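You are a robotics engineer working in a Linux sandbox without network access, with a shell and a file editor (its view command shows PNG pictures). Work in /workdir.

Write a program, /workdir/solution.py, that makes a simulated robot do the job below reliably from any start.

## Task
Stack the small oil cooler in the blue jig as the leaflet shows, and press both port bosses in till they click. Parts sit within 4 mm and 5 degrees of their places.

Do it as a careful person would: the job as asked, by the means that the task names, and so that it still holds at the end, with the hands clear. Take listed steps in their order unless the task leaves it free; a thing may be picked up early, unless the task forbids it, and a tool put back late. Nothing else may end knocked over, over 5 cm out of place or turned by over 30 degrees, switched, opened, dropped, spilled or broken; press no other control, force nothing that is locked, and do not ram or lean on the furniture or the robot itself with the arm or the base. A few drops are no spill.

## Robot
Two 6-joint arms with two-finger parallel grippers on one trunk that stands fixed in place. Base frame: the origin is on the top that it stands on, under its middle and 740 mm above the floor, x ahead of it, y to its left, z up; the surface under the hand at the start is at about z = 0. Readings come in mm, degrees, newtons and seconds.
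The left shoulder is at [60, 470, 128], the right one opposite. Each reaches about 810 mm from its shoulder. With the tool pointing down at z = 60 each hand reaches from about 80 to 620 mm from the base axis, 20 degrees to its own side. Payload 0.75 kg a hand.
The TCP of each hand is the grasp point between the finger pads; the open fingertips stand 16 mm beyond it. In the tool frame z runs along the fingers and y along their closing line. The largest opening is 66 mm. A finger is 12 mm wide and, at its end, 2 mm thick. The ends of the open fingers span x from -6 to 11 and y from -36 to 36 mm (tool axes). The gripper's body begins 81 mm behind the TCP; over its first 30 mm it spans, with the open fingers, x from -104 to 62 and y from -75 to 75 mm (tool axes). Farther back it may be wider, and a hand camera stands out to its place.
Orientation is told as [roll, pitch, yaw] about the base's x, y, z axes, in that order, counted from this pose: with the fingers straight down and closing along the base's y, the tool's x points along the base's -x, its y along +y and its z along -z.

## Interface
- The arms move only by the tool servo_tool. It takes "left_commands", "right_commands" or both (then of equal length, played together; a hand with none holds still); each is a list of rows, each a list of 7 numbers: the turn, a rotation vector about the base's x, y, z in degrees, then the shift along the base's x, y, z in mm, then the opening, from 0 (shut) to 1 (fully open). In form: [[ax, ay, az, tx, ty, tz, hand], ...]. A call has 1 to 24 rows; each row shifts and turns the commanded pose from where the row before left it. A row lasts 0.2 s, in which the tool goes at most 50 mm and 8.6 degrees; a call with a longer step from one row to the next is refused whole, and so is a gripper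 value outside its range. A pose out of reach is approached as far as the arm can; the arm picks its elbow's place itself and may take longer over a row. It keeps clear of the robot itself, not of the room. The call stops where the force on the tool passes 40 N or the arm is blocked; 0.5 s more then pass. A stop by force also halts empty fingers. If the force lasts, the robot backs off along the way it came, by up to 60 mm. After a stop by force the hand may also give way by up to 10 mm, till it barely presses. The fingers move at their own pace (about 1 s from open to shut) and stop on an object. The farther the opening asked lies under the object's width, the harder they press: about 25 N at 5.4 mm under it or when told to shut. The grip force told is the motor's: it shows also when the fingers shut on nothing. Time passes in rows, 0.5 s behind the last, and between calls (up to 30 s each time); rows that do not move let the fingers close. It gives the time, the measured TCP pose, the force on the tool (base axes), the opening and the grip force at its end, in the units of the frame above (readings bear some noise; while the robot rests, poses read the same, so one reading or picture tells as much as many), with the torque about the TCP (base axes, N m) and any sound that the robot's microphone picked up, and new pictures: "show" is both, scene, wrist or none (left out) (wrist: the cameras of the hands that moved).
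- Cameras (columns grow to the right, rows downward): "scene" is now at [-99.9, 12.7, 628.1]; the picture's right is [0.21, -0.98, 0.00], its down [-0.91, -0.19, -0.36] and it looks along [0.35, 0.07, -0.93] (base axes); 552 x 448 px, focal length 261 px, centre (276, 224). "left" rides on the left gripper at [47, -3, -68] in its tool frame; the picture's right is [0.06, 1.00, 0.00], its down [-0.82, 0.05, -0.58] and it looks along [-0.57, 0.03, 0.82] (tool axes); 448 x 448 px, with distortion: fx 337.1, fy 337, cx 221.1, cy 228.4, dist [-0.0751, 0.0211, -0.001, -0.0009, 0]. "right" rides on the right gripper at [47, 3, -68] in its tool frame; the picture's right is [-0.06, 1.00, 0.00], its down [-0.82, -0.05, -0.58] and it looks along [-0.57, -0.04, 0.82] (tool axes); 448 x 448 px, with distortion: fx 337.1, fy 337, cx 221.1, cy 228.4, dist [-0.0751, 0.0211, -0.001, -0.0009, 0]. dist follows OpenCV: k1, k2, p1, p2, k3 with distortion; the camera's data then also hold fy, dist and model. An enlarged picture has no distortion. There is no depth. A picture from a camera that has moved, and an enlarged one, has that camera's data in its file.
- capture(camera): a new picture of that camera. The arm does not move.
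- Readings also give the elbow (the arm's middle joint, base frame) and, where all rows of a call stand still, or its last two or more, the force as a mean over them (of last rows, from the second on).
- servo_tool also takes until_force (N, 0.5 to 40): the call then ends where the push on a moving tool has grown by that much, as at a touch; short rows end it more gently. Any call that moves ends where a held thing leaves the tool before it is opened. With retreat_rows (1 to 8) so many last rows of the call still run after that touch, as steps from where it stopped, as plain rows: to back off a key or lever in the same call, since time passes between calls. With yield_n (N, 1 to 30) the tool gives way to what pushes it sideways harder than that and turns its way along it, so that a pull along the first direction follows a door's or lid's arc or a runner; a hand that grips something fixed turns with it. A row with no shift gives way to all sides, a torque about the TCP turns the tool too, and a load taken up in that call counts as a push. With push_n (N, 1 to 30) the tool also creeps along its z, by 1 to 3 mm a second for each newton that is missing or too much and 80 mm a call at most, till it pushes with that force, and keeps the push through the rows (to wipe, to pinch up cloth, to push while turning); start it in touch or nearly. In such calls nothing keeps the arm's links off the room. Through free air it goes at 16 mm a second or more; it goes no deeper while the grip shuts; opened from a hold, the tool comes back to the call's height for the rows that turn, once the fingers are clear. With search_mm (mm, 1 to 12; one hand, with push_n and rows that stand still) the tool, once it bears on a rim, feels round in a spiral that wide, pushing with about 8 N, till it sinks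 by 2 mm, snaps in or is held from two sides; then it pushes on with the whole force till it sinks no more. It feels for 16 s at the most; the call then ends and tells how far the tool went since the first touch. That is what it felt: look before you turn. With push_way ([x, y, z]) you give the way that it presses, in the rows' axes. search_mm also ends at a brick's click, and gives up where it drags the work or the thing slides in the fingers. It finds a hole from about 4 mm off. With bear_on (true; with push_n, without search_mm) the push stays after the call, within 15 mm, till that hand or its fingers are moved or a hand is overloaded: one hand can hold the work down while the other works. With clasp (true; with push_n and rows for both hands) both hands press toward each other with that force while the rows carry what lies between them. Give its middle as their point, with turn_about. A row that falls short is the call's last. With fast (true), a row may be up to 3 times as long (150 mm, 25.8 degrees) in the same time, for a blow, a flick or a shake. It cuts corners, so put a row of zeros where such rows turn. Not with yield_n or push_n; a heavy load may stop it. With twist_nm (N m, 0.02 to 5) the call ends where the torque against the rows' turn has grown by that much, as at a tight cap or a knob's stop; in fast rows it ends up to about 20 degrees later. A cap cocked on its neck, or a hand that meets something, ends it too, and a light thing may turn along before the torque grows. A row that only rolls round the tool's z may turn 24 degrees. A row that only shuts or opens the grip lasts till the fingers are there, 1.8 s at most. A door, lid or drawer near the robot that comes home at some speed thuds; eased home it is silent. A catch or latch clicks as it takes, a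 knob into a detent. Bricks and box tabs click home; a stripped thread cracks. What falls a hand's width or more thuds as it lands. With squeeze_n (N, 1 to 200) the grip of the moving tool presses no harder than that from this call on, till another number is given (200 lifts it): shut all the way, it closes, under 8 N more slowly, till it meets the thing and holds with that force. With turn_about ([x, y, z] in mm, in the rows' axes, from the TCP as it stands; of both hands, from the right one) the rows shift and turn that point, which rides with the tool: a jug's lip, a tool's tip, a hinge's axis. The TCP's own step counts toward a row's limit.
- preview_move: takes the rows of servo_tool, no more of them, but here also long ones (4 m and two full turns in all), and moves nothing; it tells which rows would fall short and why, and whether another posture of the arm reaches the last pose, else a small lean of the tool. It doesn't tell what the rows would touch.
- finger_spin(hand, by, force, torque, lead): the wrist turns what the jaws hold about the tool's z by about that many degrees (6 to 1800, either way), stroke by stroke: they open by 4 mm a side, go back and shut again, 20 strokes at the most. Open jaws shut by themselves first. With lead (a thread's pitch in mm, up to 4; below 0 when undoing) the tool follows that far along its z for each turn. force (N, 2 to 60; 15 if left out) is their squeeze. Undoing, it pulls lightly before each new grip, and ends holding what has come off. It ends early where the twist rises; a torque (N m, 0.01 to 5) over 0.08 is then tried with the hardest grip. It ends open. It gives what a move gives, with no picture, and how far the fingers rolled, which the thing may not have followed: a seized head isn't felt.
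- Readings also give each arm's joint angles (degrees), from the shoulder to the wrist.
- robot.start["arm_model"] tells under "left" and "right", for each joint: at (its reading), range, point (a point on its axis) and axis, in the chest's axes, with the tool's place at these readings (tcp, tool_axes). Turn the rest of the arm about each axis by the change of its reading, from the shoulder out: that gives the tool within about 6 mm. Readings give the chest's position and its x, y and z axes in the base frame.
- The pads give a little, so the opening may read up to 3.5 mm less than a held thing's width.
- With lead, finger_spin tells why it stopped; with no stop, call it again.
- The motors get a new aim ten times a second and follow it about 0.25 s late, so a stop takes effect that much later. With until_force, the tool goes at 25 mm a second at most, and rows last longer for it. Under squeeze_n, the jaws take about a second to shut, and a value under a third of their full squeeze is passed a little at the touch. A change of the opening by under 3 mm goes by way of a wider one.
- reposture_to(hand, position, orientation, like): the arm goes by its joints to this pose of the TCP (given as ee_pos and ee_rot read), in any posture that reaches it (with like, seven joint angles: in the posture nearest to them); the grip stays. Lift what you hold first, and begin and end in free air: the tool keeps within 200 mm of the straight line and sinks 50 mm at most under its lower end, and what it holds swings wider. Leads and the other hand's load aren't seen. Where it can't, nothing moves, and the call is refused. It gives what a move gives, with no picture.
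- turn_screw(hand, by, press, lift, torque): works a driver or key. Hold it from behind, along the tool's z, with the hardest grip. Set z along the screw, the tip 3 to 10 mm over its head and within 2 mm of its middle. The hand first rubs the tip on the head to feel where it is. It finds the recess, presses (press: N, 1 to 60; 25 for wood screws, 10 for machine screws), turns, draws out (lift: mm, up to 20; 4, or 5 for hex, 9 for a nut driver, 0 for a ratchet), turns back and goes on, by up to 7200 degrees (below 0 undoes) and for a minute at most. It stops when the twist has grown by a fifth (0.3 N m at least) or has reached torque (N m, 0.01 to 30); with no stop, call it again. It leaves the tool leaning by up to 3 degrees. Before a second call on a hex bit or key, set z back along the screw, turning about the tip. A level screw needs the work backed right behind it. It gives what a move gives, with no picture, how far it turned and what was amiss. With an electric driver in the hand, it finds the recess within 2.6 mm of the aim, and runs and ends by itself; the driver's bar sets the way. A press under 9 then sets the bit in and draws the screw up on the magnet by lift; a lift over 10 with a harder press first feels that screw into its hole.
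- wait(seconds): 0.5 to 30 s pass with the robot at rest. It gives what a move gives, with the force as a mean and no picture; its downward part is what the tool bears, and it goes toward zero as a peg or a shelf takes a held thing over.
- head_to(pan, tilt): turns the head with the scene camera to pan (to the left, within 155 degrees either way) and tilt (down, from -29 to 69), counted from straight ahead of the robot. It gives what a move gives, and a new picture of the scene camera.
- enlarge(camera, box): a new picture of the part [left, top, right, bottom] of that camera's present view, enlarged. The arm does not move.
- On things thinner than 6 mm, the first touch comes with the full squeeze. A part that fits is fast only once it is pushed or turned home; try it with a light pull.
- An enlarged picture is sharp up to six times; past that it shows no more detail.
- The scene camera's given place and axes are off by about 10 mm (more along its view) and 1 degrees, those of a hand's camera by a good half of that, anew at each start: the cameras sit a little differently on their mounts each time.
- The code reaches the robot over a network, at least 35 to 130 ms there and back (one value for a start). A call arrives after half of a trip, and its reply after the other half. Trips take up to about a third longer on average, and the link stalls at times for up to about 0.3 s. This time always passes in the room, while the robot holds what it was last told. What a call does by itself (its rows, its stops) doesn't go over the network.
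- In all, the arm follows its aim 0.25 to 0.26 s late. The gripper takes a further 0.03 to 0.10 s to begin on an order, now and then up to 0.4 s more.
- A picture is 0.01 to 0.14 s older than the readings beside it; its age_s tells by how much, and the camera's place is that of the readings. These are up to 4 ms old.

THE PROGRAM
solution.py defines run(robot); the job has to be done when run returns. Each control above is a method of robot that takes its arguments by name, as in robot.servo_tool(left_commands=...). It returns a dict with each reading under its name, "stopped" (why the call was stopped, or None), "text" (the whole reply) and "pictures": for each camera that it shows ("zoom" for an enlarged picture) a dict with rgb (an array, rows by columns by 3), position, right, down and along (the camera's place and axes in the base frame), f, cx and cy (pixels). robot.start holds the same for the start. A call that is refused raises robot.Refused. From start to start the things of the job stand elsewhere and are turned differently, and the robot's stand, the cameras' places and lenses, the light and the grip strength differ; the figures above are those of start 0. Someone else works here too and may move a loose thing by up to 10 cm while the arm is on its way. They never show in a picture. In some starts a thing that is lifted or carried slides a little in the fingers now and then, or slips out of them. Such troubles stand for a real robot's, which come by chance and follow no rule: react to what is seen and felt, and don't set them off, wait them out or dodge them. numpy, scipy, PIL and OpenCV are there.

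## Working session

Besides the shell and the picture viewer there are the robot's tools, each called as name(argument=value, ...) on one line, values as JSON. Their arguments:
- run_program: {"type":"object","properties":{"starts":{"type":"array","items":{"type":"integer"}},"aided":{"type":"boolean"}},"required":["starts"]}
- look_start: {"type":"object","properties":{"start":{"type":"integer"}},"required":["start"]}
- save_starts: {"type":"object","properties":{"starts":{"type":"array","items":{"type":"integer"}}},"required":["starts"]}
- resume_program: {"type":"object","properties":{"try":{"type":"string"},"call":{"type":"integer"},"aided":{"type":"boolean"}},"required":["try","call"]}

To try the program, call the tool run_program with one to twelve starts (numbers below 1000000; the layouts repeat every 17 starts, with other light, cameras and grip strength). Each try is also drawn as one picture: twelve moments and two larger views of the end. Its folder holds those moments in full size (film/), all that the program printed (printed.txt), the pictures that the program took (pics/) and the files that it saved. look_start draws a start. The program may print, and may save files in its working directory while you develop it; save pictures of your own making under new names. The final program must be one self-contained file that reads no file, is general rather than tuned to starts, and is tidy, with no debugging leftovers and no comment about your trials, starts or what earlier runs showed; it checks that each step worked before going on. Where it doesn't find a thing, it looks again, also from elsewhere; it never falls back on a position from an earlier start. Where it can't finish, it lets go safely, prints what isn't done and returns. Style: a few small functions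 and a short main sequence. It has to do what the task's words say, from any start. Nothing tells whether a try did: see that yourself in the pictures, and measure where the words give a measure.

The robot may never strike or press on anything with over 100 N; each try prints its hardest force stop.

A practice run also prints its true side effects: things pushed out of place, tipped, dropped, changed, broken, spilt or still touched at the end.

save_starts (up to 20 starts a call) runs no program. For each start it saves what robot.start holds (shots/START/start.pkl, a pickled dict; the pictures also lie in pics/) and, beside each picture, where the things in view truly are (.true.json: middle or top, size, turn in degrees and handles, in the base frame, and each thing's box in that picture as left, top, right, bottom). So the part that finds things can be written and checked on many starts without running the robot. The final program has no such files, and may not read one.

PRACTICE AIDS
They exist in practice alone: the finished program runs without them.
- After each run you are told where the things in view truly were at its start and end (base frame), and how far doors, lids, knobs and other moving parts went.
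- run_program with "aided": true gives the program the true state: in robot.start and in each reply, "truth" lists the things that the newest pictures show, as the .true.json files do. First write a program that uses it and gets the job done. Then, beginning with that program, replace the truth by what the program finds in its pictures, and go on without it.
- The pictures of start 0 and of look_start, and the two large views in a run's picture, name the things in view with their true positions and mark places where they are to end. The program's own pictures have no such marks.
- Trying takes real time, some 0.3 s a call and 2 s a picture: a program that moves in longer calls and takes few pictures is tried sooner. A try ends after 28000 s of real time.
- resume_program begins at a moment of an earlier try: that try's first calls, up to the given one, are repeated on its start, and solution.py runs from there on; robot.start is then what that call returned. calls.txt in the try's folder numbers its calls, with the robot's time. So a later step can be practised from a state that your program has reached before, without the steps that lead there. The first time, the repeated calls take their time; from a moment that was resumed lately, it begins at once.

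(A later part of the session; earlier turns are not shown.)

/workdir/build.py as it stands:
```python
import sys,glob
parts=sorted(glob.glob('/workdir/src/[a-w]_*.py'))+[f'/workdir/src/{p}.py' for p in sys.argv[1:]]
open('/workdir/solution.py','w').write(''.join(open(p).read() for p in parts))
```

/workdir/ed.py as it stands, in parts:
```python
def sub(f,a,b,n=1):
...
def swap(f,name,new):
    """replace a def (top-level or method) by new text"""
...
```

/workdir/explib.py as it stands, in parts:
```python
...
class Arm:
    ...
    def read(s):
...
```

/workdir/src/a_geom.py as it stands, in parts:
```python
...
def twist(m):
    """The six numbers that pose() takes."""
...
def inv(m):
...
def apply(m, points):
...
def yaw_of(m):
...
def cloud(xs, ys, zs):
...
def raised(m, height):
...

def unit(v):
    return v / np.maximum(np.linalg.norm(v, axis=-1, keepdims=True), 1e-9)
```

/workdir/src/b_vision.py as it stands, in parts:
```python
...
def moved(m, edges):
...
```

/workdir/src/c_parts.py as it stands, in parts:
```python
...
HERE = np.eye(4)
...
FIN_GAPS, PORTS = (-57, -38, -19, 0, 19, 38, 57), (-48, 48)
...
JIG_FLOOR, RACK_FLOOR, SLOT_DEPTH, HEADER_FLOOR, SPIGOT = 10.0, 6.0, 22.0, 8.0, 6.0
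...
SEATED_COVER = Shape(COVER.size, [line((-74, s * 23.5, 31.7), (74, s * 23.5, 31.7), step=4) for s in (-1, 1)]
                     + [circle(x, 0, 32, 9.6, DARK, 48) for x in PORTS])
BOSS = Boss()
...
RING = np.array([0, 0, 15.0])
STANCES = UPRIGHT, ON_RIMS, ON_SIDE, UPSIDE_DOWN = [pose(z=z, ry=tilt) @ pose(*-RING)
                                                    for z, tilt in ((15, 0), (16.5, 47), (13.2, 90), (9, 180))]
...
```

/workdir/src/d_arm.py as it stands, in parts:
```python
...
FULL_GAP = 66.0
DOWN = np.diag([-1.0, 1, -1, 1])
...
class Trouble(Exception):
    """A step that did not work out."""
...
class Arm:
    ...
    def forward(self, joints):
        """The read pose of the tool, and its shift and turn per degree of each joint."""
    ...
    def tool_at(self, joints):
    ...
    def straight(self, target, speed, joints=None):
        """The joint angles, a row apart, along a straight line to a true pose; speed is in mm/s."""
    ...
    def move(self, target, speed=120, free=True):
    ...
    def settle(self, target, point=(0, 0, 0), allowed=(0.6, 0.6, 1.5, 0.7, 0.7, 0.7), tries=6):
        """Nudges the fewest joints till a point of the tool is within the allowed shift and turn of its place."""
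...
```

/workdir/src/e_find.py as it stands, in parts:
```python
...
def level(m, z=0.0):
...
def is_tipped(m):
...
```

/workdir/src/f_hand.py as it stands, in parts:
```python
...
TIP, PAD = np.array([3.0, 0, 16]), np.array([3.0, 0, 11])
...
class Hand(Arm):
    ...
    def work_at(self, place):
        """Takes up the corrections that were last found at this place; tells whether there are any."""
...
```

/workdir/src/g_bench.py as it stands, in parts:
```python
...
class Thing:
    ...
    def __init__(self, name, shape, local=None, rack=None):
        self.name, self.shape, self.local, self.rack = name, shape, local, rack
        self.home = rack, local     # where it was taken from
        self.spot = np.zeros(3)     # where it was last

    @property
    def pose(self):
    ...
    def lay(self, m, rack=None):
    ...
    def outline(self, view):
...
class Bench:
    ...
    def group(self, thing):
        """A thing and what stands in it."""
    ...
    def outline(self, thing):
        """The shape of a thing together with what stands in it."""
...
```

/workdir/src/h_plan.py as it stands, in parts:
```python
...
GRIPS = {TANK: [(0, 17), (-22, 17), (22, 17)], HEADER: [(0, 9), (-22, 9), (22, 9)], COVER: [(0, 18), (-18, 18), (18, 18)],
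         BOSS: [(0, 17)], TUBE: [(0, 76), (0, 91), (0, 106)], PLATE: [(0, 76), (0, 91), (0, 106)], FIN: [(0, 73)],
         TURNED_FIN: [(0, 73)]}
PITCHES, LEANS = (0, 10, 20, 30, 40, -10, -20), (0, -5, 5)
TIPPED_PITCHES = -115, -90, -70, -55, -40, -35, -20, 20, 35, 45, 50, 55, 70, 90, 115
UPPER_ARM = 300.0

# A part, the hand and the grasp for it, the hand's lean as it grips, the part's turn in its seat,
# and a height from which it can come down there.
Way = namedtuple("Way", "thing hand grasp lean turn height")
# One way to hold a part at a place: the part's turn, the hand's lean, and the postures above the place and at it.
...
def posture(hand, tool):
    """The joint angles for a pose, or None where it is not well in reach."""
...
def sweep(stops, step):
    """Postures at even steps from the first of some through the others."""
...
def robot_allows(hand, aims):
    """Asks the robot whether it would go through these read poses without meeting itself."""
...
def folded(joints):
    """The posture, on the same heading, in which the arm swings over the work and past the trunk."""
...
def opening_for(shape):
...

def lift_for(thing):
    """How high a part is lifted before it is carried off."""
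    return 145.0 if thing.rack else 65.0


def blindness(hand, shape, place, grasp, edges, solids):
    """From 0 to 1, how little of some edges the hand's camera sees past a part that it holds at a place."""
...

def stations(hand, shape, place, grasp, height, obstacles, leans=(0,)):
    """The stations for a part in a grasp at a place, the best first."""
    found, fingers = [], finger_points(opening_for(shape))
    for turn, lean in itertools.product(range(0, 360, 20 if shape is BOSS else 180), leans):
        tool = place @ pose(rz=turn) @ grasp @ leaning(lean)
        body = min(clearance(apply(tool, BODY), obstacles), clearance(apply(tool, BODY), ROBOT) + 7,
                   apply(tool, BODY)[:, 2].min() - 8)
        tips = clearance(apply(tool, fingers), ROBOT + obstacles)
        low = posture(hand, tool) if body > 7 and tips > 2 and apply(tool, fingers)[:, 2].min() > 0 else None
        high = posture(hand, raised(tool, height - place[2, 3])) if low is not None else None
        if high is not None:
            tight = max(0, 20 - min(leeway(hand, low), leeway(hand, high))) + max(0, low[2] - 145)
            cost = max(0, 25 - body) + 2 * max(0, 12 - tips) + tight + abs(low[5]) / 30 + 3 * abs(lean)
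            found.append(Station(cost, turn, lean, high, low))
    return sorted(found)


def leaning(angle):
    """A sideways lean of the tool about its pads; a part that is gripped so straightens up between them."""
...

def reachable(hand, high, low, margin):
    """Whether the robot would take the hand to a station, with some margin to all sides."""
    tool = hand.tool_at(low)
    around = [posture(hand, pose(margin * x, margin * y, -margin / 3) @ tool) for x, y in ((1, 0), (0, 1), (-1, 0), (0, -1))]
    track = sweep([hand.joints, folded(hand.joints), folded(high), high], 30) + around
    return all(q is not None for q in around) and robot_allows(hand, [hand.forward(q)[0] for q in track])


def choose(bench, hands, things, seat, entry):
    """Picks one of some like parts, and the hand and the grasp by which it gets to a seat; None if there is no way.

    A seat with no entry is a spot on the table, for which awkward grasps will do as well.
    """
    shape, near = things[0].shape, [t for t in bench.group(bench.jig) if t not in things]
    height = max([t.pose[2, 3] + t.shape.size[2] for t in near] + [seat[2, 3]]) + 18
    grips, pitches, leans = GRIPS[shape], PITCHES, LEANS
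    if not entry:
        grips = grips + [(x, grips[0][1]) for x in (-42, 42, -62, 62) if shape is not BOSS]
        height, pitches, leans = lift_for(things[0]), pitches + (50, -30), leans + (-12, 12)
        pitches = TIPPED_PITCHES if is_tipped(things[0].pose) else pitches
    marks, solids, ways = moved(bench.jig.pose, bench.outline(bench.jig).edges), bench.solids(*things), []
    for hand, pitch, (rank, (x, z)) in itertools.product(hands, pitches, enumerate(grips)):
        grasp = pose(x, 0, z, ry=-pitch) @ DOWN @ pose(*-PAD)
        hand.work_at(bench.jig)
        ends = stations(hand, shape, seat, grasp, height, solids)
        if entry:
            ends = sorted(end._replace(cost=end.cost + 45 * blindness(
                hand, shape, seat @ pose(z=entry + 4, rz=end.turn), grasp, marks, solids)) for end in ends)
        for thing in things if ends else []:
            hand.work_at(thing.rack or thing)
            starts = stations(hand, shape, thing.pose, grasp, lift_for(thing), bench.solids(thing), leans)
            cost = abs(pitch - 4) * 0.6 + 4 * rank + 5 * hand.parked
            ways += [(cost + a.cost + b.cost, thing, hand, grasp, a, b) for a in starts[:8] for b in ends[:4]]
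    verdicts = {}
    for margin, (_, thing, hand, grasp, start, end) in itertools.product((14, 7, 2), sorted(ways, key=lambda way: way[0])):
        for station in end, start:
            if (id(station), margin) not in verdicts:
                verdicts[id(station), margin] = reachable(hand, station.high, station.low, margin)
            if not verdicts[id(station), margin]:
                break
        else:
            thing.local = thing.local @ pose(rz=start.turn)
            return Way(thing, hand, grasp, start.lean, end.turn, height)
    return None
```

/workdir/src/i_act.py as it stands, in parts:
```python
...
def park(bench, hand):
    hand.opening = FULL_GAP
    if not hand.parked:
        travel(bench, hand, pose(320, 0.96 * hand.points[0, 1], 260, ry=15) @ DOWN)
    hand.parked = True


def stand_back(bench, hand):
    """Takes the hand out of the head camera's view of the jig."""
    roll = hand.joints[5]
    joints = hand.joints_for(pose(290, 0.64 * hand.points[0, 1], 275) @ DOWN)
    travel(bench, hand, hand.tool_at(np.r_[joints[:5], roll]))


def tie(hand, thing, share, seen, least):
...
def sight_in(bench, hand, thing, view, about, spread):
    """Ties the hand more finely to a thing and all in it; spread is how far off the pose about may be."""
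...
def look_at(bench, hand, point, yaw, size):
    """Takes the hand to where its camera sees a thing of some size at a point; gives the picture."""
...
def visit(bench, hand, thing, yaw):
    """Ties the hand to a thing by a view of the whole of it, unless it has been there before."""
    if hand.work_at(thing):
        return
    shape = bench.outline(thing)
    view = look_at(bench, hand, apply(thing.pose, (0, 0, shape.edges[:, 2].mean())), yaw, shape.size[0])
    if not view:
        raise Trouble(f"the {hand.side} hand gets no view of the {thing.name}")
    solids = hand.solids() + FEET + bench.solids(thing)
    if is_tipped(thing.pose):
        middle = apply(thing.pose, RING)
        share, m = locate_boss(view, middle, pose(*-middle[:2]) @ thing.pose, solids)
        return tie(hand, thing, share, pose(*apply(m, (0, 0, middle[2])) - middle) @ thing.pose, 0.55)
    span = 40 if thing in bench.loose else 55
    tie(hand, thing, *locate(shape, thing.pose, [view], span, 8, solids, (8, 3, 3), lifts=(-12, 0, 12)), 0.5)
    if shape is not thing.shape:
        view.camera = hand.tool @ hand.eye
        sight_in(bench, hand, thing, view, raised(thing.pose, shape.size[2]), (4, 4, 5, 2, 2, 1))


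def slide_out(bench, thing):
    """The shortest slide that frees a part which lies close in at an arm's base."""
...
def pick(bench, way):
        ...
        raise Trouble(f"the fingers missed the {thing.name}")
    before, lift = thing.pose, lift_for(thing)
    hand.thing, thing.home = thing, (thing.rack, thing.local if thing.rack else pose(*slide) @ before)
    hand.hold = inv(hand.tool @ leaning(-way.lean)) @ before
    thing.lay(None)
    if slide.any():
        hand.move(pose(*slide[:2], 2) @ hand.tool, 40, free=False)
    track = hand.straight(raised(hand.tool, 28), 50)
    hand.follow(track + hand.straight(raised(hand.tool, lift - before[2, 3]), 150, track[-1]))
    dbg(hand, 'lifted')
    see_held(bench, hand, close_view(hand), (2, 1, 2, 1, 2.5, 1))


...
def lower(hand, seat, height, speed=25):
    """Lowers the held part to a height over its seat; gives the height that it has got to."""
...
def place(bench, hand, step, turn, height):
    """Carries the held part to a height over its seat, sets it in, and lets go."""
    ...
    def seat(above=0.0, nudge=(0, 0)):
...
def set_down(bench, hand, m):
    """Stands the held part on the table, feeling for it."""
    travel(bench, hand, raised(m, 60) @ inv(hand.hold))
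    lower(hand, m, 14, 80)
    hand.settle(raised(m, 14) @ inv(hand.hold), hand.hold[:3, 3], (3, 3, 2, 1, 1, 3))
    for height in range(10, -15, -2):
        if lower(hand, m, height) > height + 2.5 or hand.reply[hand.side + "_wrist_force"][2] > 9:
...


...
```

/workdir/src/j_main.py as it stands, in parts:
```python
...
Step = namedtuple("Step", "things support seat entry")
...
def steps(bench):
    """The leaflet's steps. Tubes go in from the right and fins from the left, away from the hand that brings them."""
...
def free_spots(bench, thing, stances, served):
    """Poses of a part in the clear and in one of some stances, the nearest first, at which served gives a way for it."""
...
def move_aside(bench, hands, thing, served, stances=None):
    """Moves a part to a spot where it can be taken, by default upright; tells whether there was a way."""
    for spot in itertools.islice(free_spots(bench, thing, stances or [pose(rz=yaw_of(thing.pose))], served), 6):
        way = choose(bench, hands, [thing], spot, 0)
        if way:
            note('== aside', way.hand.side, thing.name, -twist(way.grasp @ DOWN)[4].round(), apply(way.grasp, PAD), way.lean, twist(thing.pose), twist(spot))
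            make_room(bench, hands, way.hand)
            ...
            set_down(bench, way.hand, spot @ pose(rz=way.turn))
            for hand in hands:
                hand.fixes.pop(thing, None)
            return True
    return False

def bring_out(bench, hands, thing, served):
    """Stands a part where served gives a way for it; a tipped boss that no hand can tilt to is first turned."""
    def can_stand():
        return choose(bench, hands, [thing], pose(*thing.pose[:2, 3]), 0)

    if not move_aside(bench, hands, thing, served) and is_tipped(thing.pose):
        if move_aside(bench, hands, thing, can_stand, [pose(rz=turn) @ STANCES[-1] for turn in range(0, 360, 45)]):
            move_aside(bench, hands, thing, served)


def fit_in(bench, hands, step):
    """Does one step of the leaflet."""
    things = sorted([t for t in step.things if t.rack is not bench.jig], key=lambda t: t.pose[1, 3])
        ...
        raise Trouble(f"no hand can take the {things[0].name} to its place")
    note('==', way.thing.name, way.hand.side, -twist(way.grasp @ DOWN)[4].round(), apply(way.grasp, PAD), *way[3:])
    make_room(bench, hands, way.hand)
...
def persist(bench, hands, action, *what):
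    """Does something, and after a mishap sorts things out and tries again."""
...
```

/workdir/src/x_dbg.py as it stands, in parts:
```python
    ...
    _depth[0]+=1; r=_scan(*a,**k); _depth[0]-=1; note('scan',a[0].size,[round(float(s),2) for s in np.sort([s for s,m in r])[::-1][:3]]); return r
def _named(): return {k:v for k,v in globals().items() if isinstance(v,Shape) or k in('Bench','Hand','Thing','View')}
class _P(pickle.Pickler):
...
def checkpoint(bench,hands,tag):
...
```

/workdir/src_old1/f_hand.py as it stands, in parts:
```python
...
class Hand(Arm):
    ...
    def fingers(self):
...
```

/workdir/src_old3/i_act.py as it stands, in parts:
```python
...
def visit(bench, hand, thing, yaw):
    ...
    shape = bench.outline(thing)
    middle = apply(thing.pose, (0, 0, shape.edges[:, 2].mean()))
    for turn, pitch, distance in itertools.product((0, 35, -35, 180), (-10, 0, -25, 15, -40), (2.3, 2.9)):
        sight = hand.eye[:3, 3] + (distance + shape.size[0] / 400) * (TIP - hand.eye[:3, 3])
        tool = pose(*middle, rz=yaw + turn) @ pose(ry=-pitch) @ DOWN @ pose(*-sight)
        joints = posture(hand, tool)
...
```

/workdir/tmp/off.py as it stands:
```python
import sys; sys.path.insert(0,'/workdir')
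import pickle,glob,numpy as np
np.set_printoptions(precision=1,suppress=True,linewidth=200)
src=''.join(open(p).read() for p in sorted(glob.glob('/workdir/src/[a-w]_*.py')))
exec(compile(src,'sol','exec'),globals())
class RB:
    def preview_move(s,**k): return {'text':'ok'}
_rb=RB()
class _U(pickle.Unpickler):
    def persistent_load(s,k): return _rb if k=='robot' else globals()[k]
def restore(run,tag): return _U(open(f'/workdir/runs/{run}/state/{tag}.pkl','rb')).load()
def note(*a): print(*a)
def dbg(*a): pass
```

```bash
cd /workdir && cat > tmp/e.py <<'EOF'
from ed import *
sub('a_geom.py','''def unit(v):''','''def backed(tool, height, slant):
    """A tool's pose at a height over another: straight up or, with slant, back along its fingers."""
    return pose(*-height * slant * tool[:2, 2], height) @ tool


def unit(v):''')
swap('h_plan.py','lift_for','''def lift_for(thing):
    """How far a part is lifted before it is carried off."""
    return 139.0 if thing.rack else 65.0''')
sub('h_plan.py','def stations(hand, shape, place, grasp, height, obstacles, leans=(0,)):','def stations(hand, shape, place, grasp, rise, obstacles, leans=(0,), slant=False):')
sub('h_plan.py','posture(hand, raised(tool, height - place[2, 3])) if low','posture(hand, backed(tool, rise, slant)) if low')
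swap('h_plan.py','reachable','''def reachable(hand, high, low, margin):
    """Whether the robot would take the hand to a station, with some margin to all sides."""
    shifts = margin * np.array([(1, 0), (0, 1), (-1, 0), (0, -1)])
    around = [posture(hand, pose(*shift, -margin / 3) @ hand.tool_at(low)) for shift in shifts]
    if any(q is None for q in around):
        return False
    aims = [hand.forward(q)[0] for q in sweep([hand.joints, folded(hand.joints), folded(high), high], 30)[-16:]]
    return robot_allows(hand, aims + [pose(*shift) @ aims[-1] for shift in shifts] + [hand.forward(q)[0] for q in around])''')
swap('h_plan.py','choose','''def choose(bench, hands, things, seat, entry):
    """Picks one of some like parts, and the hand and the grasp by which it gets to a seat; None if there is no way.

    A seat with no entry is a spot on the table, for which awkward grasps will do as well.
    """
    shape, near = things[0].shape, [t for t in bench.group(bench.jig) if t not in things]
    height = max([t.pose[2, 3] + t.shape.size[2] for t in near] + [seat[2, 3]]) + 18
    grips, pitches, leans = GRIPS[shape], PITCHES, LEANS
    if not entry:
        grips = grips + [(x, grips[0][1]) for x in (-42, 42, -62, 62) if shape is not BOSS]
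        height, pitches, leans = seat[2, 3] + lift_for(things[0]), pitches + (50, -30), leans + (-12, 12)
        pitches = TIPPED_PITCHES if is_tipped(things[0].pose) else pitches
    flip = pose(*RING, ry=180) @ pose(*-RING) if things[0].pose[2, 2] < -0.9 else HERE
    marks, solids, ways = moved(bench.jig.pose, bench.outline(bench.jig).edges), bench.solids(*things), []
    for hand, pitch, (rank, (x, z)) in itertools.product(hands, pitches, enumerate(grips)):
        grasp = flip @ pose(x, 0, z, ry=-pitch) @ DOWN @ pose(*-PAD)
        hand.work_at(bench.jig)
        ends = stations(hand, shape, seat, grasp, height - seat[2, 3], solids)
        if entry:
            ends = sorted(end._replace(cost=end.cost + 45 * blindness(
                hand, shape, seat @ pose(z=entry + 4, rz=end.turn), grasp, marks, solids)) for end in ends)
        for thing in things if ends else []:
            hand.work_at(thing.rack or thing)
            starts = stations(hand, shape, thing.pose, grasp, lift_for(thing), bench.solids(thing), leans, not thing.rack)
            failures = sum((way.hand is hand) * (0.5 + (way.pitch == pitch)) for way in thing.tried)
            cost = abs(pitch - 4) * 0.6 + 4 * rank + 5 * hand.parked + 5 * failures ** 2
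            ways += [(cost + a.cost + b.cost + risk, margin, a, b, Way(thing, hand, grasp, pitch, a.lean, b.turn, height))
                     for a in starts[:8] for b in ends[:4] for margin, risk in MARGINS]
    verdicts = {}
    for _, margin, start, end, way in sorted(ways, key=lambda way: way[0]):
        for station in end, start:
            if (id(station), margin) not in verdicts:
                verdicts[id(station), margin] = reachable(way.hand, station.high, station.low, margin)
            if not verdicts[id(station), margin]:
                break
        else:
            way.thing.local = way.thing.local @ pose(rz=start.turn)
            return way
    return None''')
sub('h_plan.py','''UPPER_ARM = 300.0

# A part, the hand and the grasp for it, the hand's lean as it grips, the part's turn in its seat,
# and a height from which it can come down there.
Way = namedtuple("Way", "thing hand grasp lean turn height")''','''MARGINS = (14, 0), (7, 60), (2, 120)       # room to the edge of the arm's reach, and what it costs to have no more
UPPER_ARM = 300.0

# A part, the hand and the grasp for it, the hand's pitch and its lean as it grips, the part's turn in its seat,
# and a height from which it can come down there.
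Way = namedtuple("Way", "thing hand grasp pitch lean turn height")''')
sub('g_bench.py','''        self.spot = np.zeros(3)     # where it was last
''','''        self.spot = np.zeros(3)     # where it was last
        self.tried = []             # the ways of taking it that have not got it anywhere
''')
sub('i_act.py','''    view = look_at(bench, hand, apply(thing.pose, (0, 0, shape.edges[:, 2].mean())), yaw, shape.size[0])
''','''    middle = apply(thing.pose, (0, 0, shape.edges[:, 2].mean()))
    nearer = middle + 0.35 * shape.size[0] * unit((hand.points[0] - middle) * (1, 1, 0))
    view = look_at(bench, hand, middle, yaw, shape.size[0]) or look_at(bench, hand, nearer, yaw, shape.size[0])
''')
sub('i_act.py','''    hand.opening = FULL_GAP
    visit(bench, hand, base, yaw_of(thing.pose))
    tool, slide = thing.pose @ way.grasp @ leaning(way.lean), slide_out(bench, thing)
    depth = thing.shape.size[2] - apply(way.grasp, TIP)[2]
    travel(bench, hand, raised(tool, depth + 45))
    hand.move(raised(tool, depth + 18))
    about = raised(thing.pose, thing.shape.size[2])
    view = hand.view(apply(about, cloud((-35, 35), (-35, 35), [0])) if thing.shape is BOSS else None)
    sight_in(bench, hand, base, view, about, (5, 5, 4, 1, 1, 2))
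    hand.opening = opening_for(thing.shape)
    hand.move(raised(tool, depth + 6), 60)
    hand.settle(raised(tool, depth + 6), TIP, (1.5, 1.5, 4, 1, 1, 1))
''','''    thing.tried.append(way)
    hand.opening = FULL_GAP
    visit(bench, hand, base, yaw_of(thing.pose))
    tool, slide, slant = thing.pose @ way.grasp @ leaning(way.lean), slide_out(bench, thing), not thing.rack
    top = level(thing.pose, apply(thing.pose, thing.shape.corners)[:, 2].max())
    far, middling, near = (backed(tool, top[2, 3] - apply(tool, TIP)[2] + gap, slant) for gap in (45, 18, 6))
    travel(bench, hand, far)
    hand.move(middling)
    view = hand.view(apply(top, cloud((-35, 35), (-35, 35), [0])) if thing.shape is BOSS else None)
    sight_in(bench, hand, base, view, top, (5, 5, 4, 1, 1, 2))
    hand.opening = opening_for(thing.shape)
    hand.move(near, 60)
    hand.settle(near, TIP, (1.5, 1.5, 4, 1, 1, 1))
''')
sub('i_act.py','hand.straight(raised(hand.tool, lift - before[2, 3]), 150, track[-1])','hand.straight(backed(hand.tool, lift, slant), 150, track[-1])')
sub('i_act.py','''    travel(bench, hand, raised(m, 60) @ inv(hand.hold))
    lower(hand, m, 14, 80)''','''    travel(bench, hand, raised(m, 60) @ inv(hand.hold))
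    lower(hand, m, 14, 80)''')
sub('j_main.py','''            for hand in hands:
                hand.fixes.pop(thing, None)
            return True''','''            thing.tried.clear()
            for hand in hands:
                hand.fixes.pop(thing, None)
            return True''')
sub('j_main.py','pose(rz=turn) @ STANCES[-1]','pose(rz=turn) @ ON_SIDE')
sub('j_main.py',"note('==', way.thing.name, way.hand.side, -twist(way.grasp @ DOWN)[4].round(), apply(way.grasp, PAD), *way[3:])","note('==', way.thing.name, way.hand.side, float(way.pitch), apply(way.grasp, PAD), *way[4:])")
sub('j_main.py',"thing.name, -twist(way.grasp @ DOWN)[4].round(), apply","thing.name, way.pitch, apply")
EOF
PYTHONPATH=. python3 tmp/e.py && cat >> tmp/off.py <<'EOF'
_restore=restore
def restore(run,tag):
    b,h=_restore(run,tag)
    for t in b.things: t.__dict__.setdefault('tried',[])
    return b,h
EOF
cat > tmp/t10.py <<'EOF'
exec(open('/workdir/tmp/off.py').read())
b,hands=restore('033_start23',7)
step=list(itertools.islice(steps(b),8))[-1]
things = sorted([t for t in step.things if t.rack is not b.jig], key=lambda t: t.pose[1, 3])
print([twist(t.pose) for t in things],twist(step.support.pose@step.seat))
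for k in range(6):
    w=choose(b,hands,things,step.support.pose@step.seat,step.entry); print(w.thing.name,w.hand.side,w[3:],apply(w.grasp,PAD)); w.thing.tried.append(w)
def travel(b,h,tool): print('travel',tool[:3,3],twist(tool@DOWN)[3:]); raise Trouble('x')
try: visit(b,hands[1],b.racks[0],yaw_of(things[0].pose))
except Trouble as e: print(e)
print(twist(b.racks[0].pose))
EOF
python3 tmp/t10.py
```

```text
[array([195.4, 159.2,   6. ,   0. ,   0. ,  78.2]), array([238.3, 364.7,   6. ,   0. ,   0. ,  78.2])] [ 112.1 -113.5   18.     0.     0.   -88.8]
side plate 1 right (40, 0, 180, np.float64(151.99999999999997)) [ 0.  0. 76.]
side plate 1 left (30, 0, 0, np.float64(151.99999999999997)) [ 0.  0. 91.]
side plate 2 left (30, 0, 0, np.float64(151.99999999999997)) [ 0.  0. 91.]
side plate 1 right (40, 0, 180, np.float64(151.99999999999997)) [ 0.  0. 76.]
side plate 1 left (30, 0, 0, np.float64(151.99999999999997)) [ 0.  0. 91.]
side plate 2 left (30, 0, 0, np.float64(151.99999999999997)) [ 0.  0. 91.]
travel [172.4  46.5 188.3] [ 10.2 -12.6  77.7]
x
[216.8 262.    0.    0.    0.   78.2]
```

```bash
cd /workdir && cat > src/x_exp.py <<'EOF'

def assemble(bench, hands):
    persist(bench, hands, get_bearings)
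    persist(bench, hands, fit_in, Step([bench.header], bench.jig, pose(z=JIG_FLOOR), 14))
    persist(bench, hands, fit_in, Step([bench.cover], bench.header, pose(z=HEADER_FLOOR), 6))
    bench.cover.shape = SEATED_COVER
    for i, x in enumerate(PORTS):
        step = Step(bench.bosses, bench.cover, pose(x, 0, 32 - SPIGOT), SPIGOT)
        checkpoint(bench, hands, i)
        if i == 1 and not any(is_tipped(t.pose) for t in step.things):
            boss = [t for t in step.things if t.rack is not bench.jig][0]
            def flip(bench, hands):
                global TIPPED_PITCHES, PITCHES
                keep = TIPPED_PITCHES, PITCHES
                TIPPED_PITCHES = PITCHES = -135, -130, -125, -115, 135, 140, 145, -45, -40, -35, 45, 50, 55
                try:
                    down = lambda: choose(bench, hands, [boss], pose(*boss.pose[:2, 3]) @ UPSIDE_DOWN, 0)
                    if abs(boss.pose[2, 2]) > 0.5:
                        note('== FLIP1', move_aside(bench, hands, boss, down, [pose(rz=turn) @ ON_SIDE for turn in range(0, 360, 45)]))
                    note('== FLIP2', move_aside(bench, hands, boss, lambda: True, [UPSIDE_DOWN]))
                finally: TIPPED_PITCHES, PITCHES = keep
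            try: persist(bench, hands, flip)
            except Trouble as e: note('!! trouble', e)
            persist(bench, hands, recover)
        persist(bench, hands, fit_in, step)
    note('ALL DONE')
EOF
cat > tmp/t11.py <<'EOF'
exec(open('/workdir/tmp/off.py').read())
import time
b,hands=restore('033_start17',19)
boss=[t for t in b.bosses if not t.rack][0]
step=Step(b.bosses,b.cover,pose(48,0,26),6)
def pick(b,w): pass
def make_room(*a): pass
def set_down(b,h,m): boss.lay(m)
for xy in ((233,404),(100,150),(330,100),(20,280)):
    boss.lay(pose(*xy)@UPSIDE_DOWN); t=time.time()
    plan=lambda: choose(b,hands,[boss],step.support.pose@step.seat,6)
    print(plan()); bring_out(b,hands,boss,plan); print(twist(boss.pose),time.time()-t)
EOF
python3 tmp/t11.py
```

```text
None
== aside left boss 1 50 [ 0.  0. 13.] 0 [233.  404.   24.  155.9  90.    0. ] [330.  365.   13.2  69.3  69.3 -69.3]
== aside left boss 1 -40 [ 0.  0. 17.] 0 [330.  365.   13.2  69.3 -69.3  69.3] [330.  350.    0.    0.    0.   26.6]
[330.  350.    0.    0.    0.   46.6] 40.70926094055176
None
== aside left boss 1 50 [ 0.  0. 13.] 0 [100.  150.   24.   61.6 169.1   0. ] [ 90.  175.   13.2   0.   90.    0. ]
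== aside left boss 1 -40 [ 0.  0. 17.] 0 [ 90.  175.   13.2 127.3   0.  127.3] [ 80.  200.    0.    0.    0.  116.6]
[  80.   200.     0.    -0.    -0.  -143.4] 30.85684084892273
None
[330. 100.  24.   0. 180.   0.] 38.33964395523071
None
== aside left boss 1 50 [ 0.  0. 13.] 0 [ 20.  280.   24.   31.3 177.3   0. ] [ 15.  225.   13.2   0.   90.    0. ]
== aside left boss 1 -40 [ 0.  0. 17.] 0 [ 15.  225.   13.2 127.3   0.  127.3] [  5.  225.    0.    0.    0.  116.6]
[   5.   225.     0.    -0.    -0.  -103.4] 34.028470039367676
```

```bash
cd /workdir && cat > tmp/e.py <<'EOF'
from ed import *
swap('j_main.py','bring_out','''def bring_out(bench, hands, thing, served):
    """Stands a part where served gives a way for it; a tipped boss may first need room, or to be laid on its side."""
    def can_turn_to(*stances):
        return lambda: any(choose(bench, hands, [thing], pose(*thing.pose[:2, 3]) @ stance, 0) for stance in stances)

    sides = [pose(rz=turn) @ ON_SIDE for turn in range(0, 360, 45)]
    for _ in range(3):
        if move_aside(bench, hands, thing, served) or not is_tipped(thing.pose):
            return
        if not (move_aside(bench, hands, thing, can_turn_to(UPRIGHT), sides)
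                or move_aside(bench, hands, thing, can_turn_to(*sides), [UPSIDE_DOWN])):
            return''')
EOF
PYTHONPATH=. python3 tmp/e.py; sed -i 's/for xy in ((233,404),(100,150),(330,100),(20,280)):/print([(t.name,twist(t.pose)[[0,1,5]]) for t in b.known() if not t.rack])\nfor xy in ((330,100),(120,350),(-30,120)):/' tmp/t11.py; python3 tmp/t11.py
```

```text
[('jig', array([165.9,   5.3, -89.8])), ('wall', array([ 330., -683.,    0.])), ('leaflet', array([483.1, 107.2, -87. ])), ('boss 1', array([195.6, 497. ,  -0. ])), ('tube rack', array([265. , 203.6, 104.9])), ('fin rack', array([ 290.3, -171.6,   90.3]))]
None
== aside left boss 1 20 [ 0.  0. 13.] 0 [ 330.   100.    24.  -177.3   31.3   -0. ] [280.  25.  24.   0. 180.   0.]
== aside left boss 1 20 [ 0.  0. 13.] 0 [280.   25.   24.  155.9  90.    0. ] [280.  25.  24.   0. 180.   0.]
== aside left boss 1 20 [ 0.  0. 13.] 0 [280.   25.   24.  155.9  90.    0. ] [280.  25.  24.   0. 180.   0.]
[280.   25.   24.  155.9  90.    0. ] 113.69071531295776
None
== aside left boss 1 50 [ 0.  0. 13.] 0 [120.  350.   24.  -90.  155.9  -0. ] [140.  250.   13.2   0.   90.    0. ]
== aside left boss 1 55 [ 0.  0. 17.] 0 [140.  250.   13.2  -0.   90.   -0. ] [155.  250.    0.    0.    0.  116.6]
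[155.  250.    0.    0.    0.   16.6] 27.550860166549683
None
== aside left boss 1 50 [ 0.  0. 13.] 0 [-30.  120.   24.   61.6 169.1   0. ] [-35.  125.   13.2   0.   90.    0. ]
== aside left boss 1 55 [ 0.  0. 17.] 0 [-35.  125.   13.2  -0.   90.   -0. ] [-20.  125.    0.    0.    0.  116.6]
[-20.  125.    0.    0.    0.  -23.4] 24.366252422332764
```

```bash
cd /workdir && cat > tmp/e.py <<'EOF'
from ed import *
sub('j_main.py','''    for spot in itertools.islice(free_spots(bench, thing, stances or [pose(rz=yaw_of(thing.pose))], served), 6):
''','''    stances = stances or [pose(rz=yaw_of(thing.pose))]
    for spot in itertools.islice(free_spots(bench, thing, stances, served), 3 + 3 * len(stances)):
''')
EOF
PYTHONPATH=. python3 tmp/e.py; sed -i 's/for xy in ((330,100),(120,350),(-30,120)):/for xy in ((280,25),(360,130)):/' tmp/t11.py; python3 tmp/t11.py; python3 build.py x_exp x_dbg
```

```text
[('jig', array([165.9,   5.3, -89.8])), ('wall', array([ 330., -683.,    0.])), ('leaflet', array([483.1, 107.2, -87. ])), ('boss 1', array([195.6, 497. ,  -0. ])), ('tube rack', array([265. , 203.6, 104.9])), ('fin rack', array([ 290.3, -171.6,   90.3]))]
None
== aside right boss 1 50 [ 0.  0. 13.] 0 [ 280.    25.    24.  -169.1   61.6   -0. ] [169.4 189.4  13.2 -35.2  84.9  35.2]
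== aside left boss 1 55 [ 0.  0. 17.] -12 [169.4 189.4  13.2 -48.7  76.4  19.6] [155.  200.    0.    0.    0.  161.6]
[155.  200.    0.    0.    0.    1.6] 52.647223472595215
None
== aside left boss 1 20 [ 0.  0. 13.] 0 [360. 130.  24.   0. 180.   0.] [280.  25.  24.   0. 180.   0.]
== aside right boss 1 50 [ 0.  0. 13.] 0 [ 280.    25.    24.  -169.1   61.6   -0. ] [169.4 189.4  13.2 -35.2  84.9  35.2]
== aside left boss 1 55 [ 0.  0. 17.] -12 [169.4 189.4  13.2 -48.7  76.4  19.6] [155.  200.    0.    0.    0.  161.6]
[155.  200.    0.    0.    0.    1.6] 154.41051316261292
```

run_program(starts=[20,17,6,9])

```text
start 20: the program ran to its end; ended at 153 s after 97 calls; force stops 0; side effects: none; picture: runs/034_start20/film.png
truly, at the start (base frame, mm): lower tank middle [56.0, 172.0, 15.0], turned -119.0 degrees; flat tube middle [260.0, 310.0, 64.0], turned -81.0 degrees; flat tube middle [265.0, 280.0, 64.0], turned -81.0 degrees; flat tube middle [270.0, 250.0, 64.0], turned -81.0 degrees; flat tube middle [275.0, 221.0, 64.0], turned -81.0 degrees; flat tube middle [279.0, 191.0, 64.0], turned -81.0 degrees; flat tube middle [284.0, 161.0, 64.0], turned -81.0 degrees; side plate middle [256.0, 337.0, 64.0], turned -81.0 degrees; side plate middle [289.0, 130.0, 64.0], turned -81.0 degrees; fin strip middle [248.0, -191.0, 46.0], turned -88.0 degrees; fin strip middle [249.0, -221.0, 46.0], turned -88.0 degrees; fin strip middle [250.0, -251.0, 46.0], turned -88.0 degrees; fin strip middle [251.0, -281.0, 46.0], turned -88.0 degrees; fin strip middle [253.0, -311.0, 46.0], turned -88.0 degrees; fin strip middle [254.0, -341.0, 46.0], turned -88.0 degrees; fin strip middle [255.0, -371.0, 46.0], turned -88.0 degrees
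truly, at the end (base frame, mm): lower tank middle [56.0, 172.0, 15.0], turned -119.0 degrees; flat tube middle [260.0, 310.0, 64.0], turned -81.0 degrees; flat tube middle [265.0, 280.0, 64.0], turned -81.0 degrees; flat tube middle [270.0, 250.0, 64.0], turned -81.0 degrees; flat tube middle [275.0, 221.0, 64.0], turned -81.0 degrees; flat tube middle [279.0, 191.0, 64.0], turned -81.0 degrees; flat tube middle [284.0, 161.0, 64.0], turned -81.0 degrees; side plate middle [256.0, 337.0, 64.0], turned -81.0 degrees; side plate middle [289.0, 130.0, 64.0], turned -81.0 degrees; fin strip middle [248.0, -191.0, 46.0], turned -88.0 degrees; fin strip middle [249.0, -221.0, 46.0], turned -88.0 degrees; fin strip middle [250.0, -251.0, 46.0], turned -88.0 degrees; fin strip middle [251.0, -281.0, 46.0], turned -88.0 degrees; fin strip middle [253.0, -311.0, 46.0], turned -88.0 degrees; fin strip middle [254.0, -341.0, 46.0], turned -88.0 degrees; fin strip middle [255.0, -371.0, 46.0], turned -88.0 degrees
 in checkpoint
    p=_P(open(f'state/{tag}.pkl','wb')); p.names=_named(); p.dump((bench,hands)); note('checkpoint',tag)
                                                           ~~~~~~^^^^^^^^^^^^^^^
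_pickle.PicklingError: Can't pickle <class '<run_path>.Way'>: import of module '<run_path>' failed

start 17: the program ran to its end; ended at 150 s after 93 calls; force stops 0; side effects: none; picture: runs/034_start17/film.png
truly, at the start (base frame, mm): lower tank middle [97.0, 307.0, 15.0], turned 78.0 degrees; flat tube middle [250.0, 270.0, 64.0], turned -75.0 degrees; flat tube middle [258.0, 241.0, 64.0], turned -75.0 degrees; flat tube middle [266.0, 212.0, 64.0], turned -75.0 degrees; flat tube middle [274.0, 183.0, 64.0], turned -75.0 degrees; flat tube middle [281.0, 154.0, 64.0], turned -75.0 degrees; flat tube middle [289.0, 125.0, 64.0], turned -75.0 degrees; side plate middle [243.0, 297.0, 64.0], turned -75.0 degrees; side plate middle [297.0, 94.0, 64.0], turned -75.0 degrees; fin strip middle [293.0, -88.0, 46.0], turned -90.0 degrees; fin strip middle [293.0, -118.0, 46.0], turned -90.0 degrees; fin strip middle [293.0, -148.0, 46.0], turned -90.0 degrees; fin strip middle [293.0, -178.0, 46.0], turned -90.0 degrees; fin strip middle [293.0, -208.0, 46.0], turned -90.0 degrees; fin strip middle [293.0, -238.0, 46.0], turned -90.0 degrees; fin strip middle [293.0, -268.0, 46.0], turned -90.0 degrees
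truly, at the end (base frame, mm): lower tank middle [97.0, 307.0, 15.0], turned 78.0 degrees; flat tube middle [250.0, 270.0, 64.0], turned -75.0 degrees; flat tube middle [258.0, 241.0, 64.0], turned -75.0 degrees; flat tube middle [266.0, 212.0, 64.0], turned -75.0 degrees; flat tube middle [274.0, 183.0, 64.0], turned -75.0 degrees; flat tube middle [281.0, 154.0, 64.0], turned -75.0 degrees; flat tube middle [289.0, 125.0, 64.0], turned -75.0 degrees; side plate middle [243.0, 297.0, 64.0], turned -75.0 degrees; side plate middle [297.0, 94.0, 64.0], turned -75.0 degrees; fin strip middle [293.0, -88.0, 46.0], turned -90.0 degrees; fin strip middle [293.0, -118.0, 46.0], turned -90.0 degrees; fin strip middle [293.0, -148.0, 46.0], turned -90.0 degrees; fin strip middle [293.0, -178.0, 46.0], turned -90.0 degrees; fin strip middle [293.0, -208.0, 46.0], turned -90.0 degrees; fin strip middle [293.0, -238.0, 46.0], turned -90.0 degrees; fin strip middle [293.0, -268.0, 46.0], turned -90.0 degrees
 in checkpoint
    p=_P(open(f'state/{tag}.pkl','wb')); p.names=_named(); p.dump((bench,hands)); note('checkpoint',tag)
                                                           ~~~~~~^^^^^^^^^^^^^^^
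_pickle.PicklingError: Can't pickle <class '<run_path>.Way'>: import of module '<run_path>' failed

start 6: the program ran to its end; ended at 155 s after 94 calls; force stops 0; side effects: none; picture: runs/034_start6/film.png
truly, at the start (base frame, mm): lower tank middle [85.0, 286.0, 15.0], turned -84.0 degrees; flat tube middle [249.0, 332.0, 64.0], turned -103.0 degrees; flat tube middle [243.0, 303.0, 64.0], turned -103.0 degrees; flat tube middle [236.0, 274.0, 64.0], turned -103.0 degrees; flat tube middle [229.0, 244.0, 64.0], turned -103.0 degrees; flat tube middle [223.0, 215.0, 64.0], turned -103.0 degrees; flat tube middle [216.0, 186.0, 64.0], turned -103.0 degrees; side plate middle [255.0, 359.0, 64.0], turned -103.0 degrees; side plate middle [209.0, 155.0, 64.0], turned -103.0 degrees; fin strip middle [227.0, -201.0, 46.0], turned -98.0 degrees; fin strip middle [223.0, -230.0, 46.0], turned -98.0 degrees; fin strip middle [219.0, -260.0, 46.0], turned -98.0 degrees; fin strip middle [215.0, -290.0, 46.0], turned -98.0 degrees; fin strip middle [211.0, -320.0, 46.0], turned -98.0 degrees; fin strip middle [207.0, -349.0, 46.0], turned -98.0 degrees; fin strip middle [203.0, -379.0, 46.0], turned -98.0 degrees
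truly, at the end (base frame, mm): lower tank middle [85.0, 286.0, 15.0], turned -84.0 degrees; flat tube middle [249.0, 332.0, 64.0], turned -103.0 degrees; flat tube middle [243.0, 303.0, 64.0], turned -103.0 degrees; flat tube middle [236.0, 274.0, 64.0], turned -103.0 degrees; flat tube middle [229.0, 244.0, 64.0], turned -103.0 degrees; flat tube middle [223.0, 215.0, 64.0], turned -103.0 degrees; flat tube middle [216.0, 186.0, 64.0], turned -103.0 degrees; side plate middle [255.0, 359.0, 64.0], turned -103.0 degrees; side plate middle [209.0, 155.0, 64.0], turned -103.0 degrees; fin strip middle [227.0, -201.0, 46.0], turned -98.0 degrees; fin strip middle [223.0, -230.0, 46.0], turned -98.0 degrees; fin strip middle [219.0, -260.0, 46.0], turned -98.0 degrees; fin strip middle [215.0, -290.0, 46.0], turned -98.0 degrees; fin strip middle [211.0, -320.0, 46.0], turned -98.0 degrees; fin strip middle [207.0, -349.0, 46.0], turned -98.0 degrees; fin strip middle [203.0, -379.0, 46.0], turned -98.0 degrees
 in checkpoint
    p=_P(open(f'state/{tag}.pkl','wb')); p.names=_named(); p.dump((bench,hands)); note('checkpoint',tag)
                                                           ~~~~~~^^^^^^^^^^^^^^^
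_pickle.PicklingError: Can't pickle <class '<run_path>.Way'>: import of module '<run_path>' failed

start 9: the program ran to its end; ended at 155 s after 99 calls; force stops 0; side effects: none; picture: runs/034_start9/film.png
truly, at the start (base frame, mm): lower tank middle [146.0, 303.0, 15.0], turned -122.0 degrees; flat tube middle [276.0, 361.0, 64.0], turned -77.0 degrees; flat tube middle [283.0, 332.0, 64.0], turned -77.0 degrees; flat tube middle [290.0, 303.0, 64.0], turned -77.0 degrees; flat tube middle [296.0, 273.0, 64.0], turned -77.0 degrees; flat tube middle [303.0, 244.0, 64.0], turned -77.0 degrees; flat tube middle [310.0, 215.0, 64.0], turned -77.0 degrees; side plate middle [270.0, 388.0, 64.0], turned -77.0 degrees; side plate middle [317.0, 184.0, 64.0], turned -77.0 degrees; fin strip middle [303.0, -207.0, 46.0], turned -108.0 degrees; fin strip middle [294.0, -236.0, 46.0], turned -108.0 degrees; fin strip middle [285.0, -264.0, 46.0], turned -108.0 degrees; fin strip middle [275.0, -293.0, 46.0], turned -108.0 degrees; fin strip middle [266.0, -321.0, 46.0], turned -108.0 degrees; fin strip middle [257.0, -350.0, 46.0], turned -108.0 degrees; fin strip middle [247.0, -379.0, 46.0], turned -108.0 degrees
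truly, at the end (base frame, mm): lower tank middle [146.0, 303.0, 15.0], turned -122.0 degrees; flat tube middle [276.0, 361.0, 64.0], turned -77.0 degrees; flat tube middle [283.0, 332.0, 64.0], turned -77.0 degrees; flat tube middle [290.0, 303.0, 64.0], turned -77.0 degrees; flat tube middle [296.0, 273.0, 64.0], turned -77.0 degrees; flat tube middle [303.0, 244.0, 64.0], turned -77.0 degrees; flat tube middle [310.0, 215.0, 64.0], turned -77.0 degrees; side plate middle [270.0, 388.0, 64.0], turned -77.0 degrees; side plate middle [317.0, 184.0, 64.0], turned -77.0 degrees; fin strip middle [303.0, -207.0, 46.0], turned -108.0 degrees; fin strip middle [294.0, -236.0, 46.0], turned -108.0 degrees; fin strip middle [285.0, -264.0, 46.0], turned -108.0 degrees; fin strip middle [275.0, -293.0, 46.0], turned -108.0 degrees; fin strip middle [266.0, -321.0, 46.0], turned -108.0 degrees; fin strip middle [257.0, -350.0, 46.0], turned -108.0 degrees; fin strip middle [247.0, -379.0, 46.0], turned -108.0 degrees
 in checkpoint
    p=_P(open(f'state/{tag}.pkl','wb')); p.names=_named(); p.dump((bench,hands)); note('checkpoint',tag)
                                                           ~~~~~~^^^^^^^^^^^^^^^
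_pickle.PicklingError: Can't pickle <class '<run_path>.Way'>: import of module '<run_path>' failed
```

```bash
cd /workdir && sed -i "s/k in('Bench','Hand','Thing','View')/k in('Bench','Hand','Thing','View','Way')/" src/x_dbg.py && python3 build.py x_exp x_dbg
```

```text
(no output)
```

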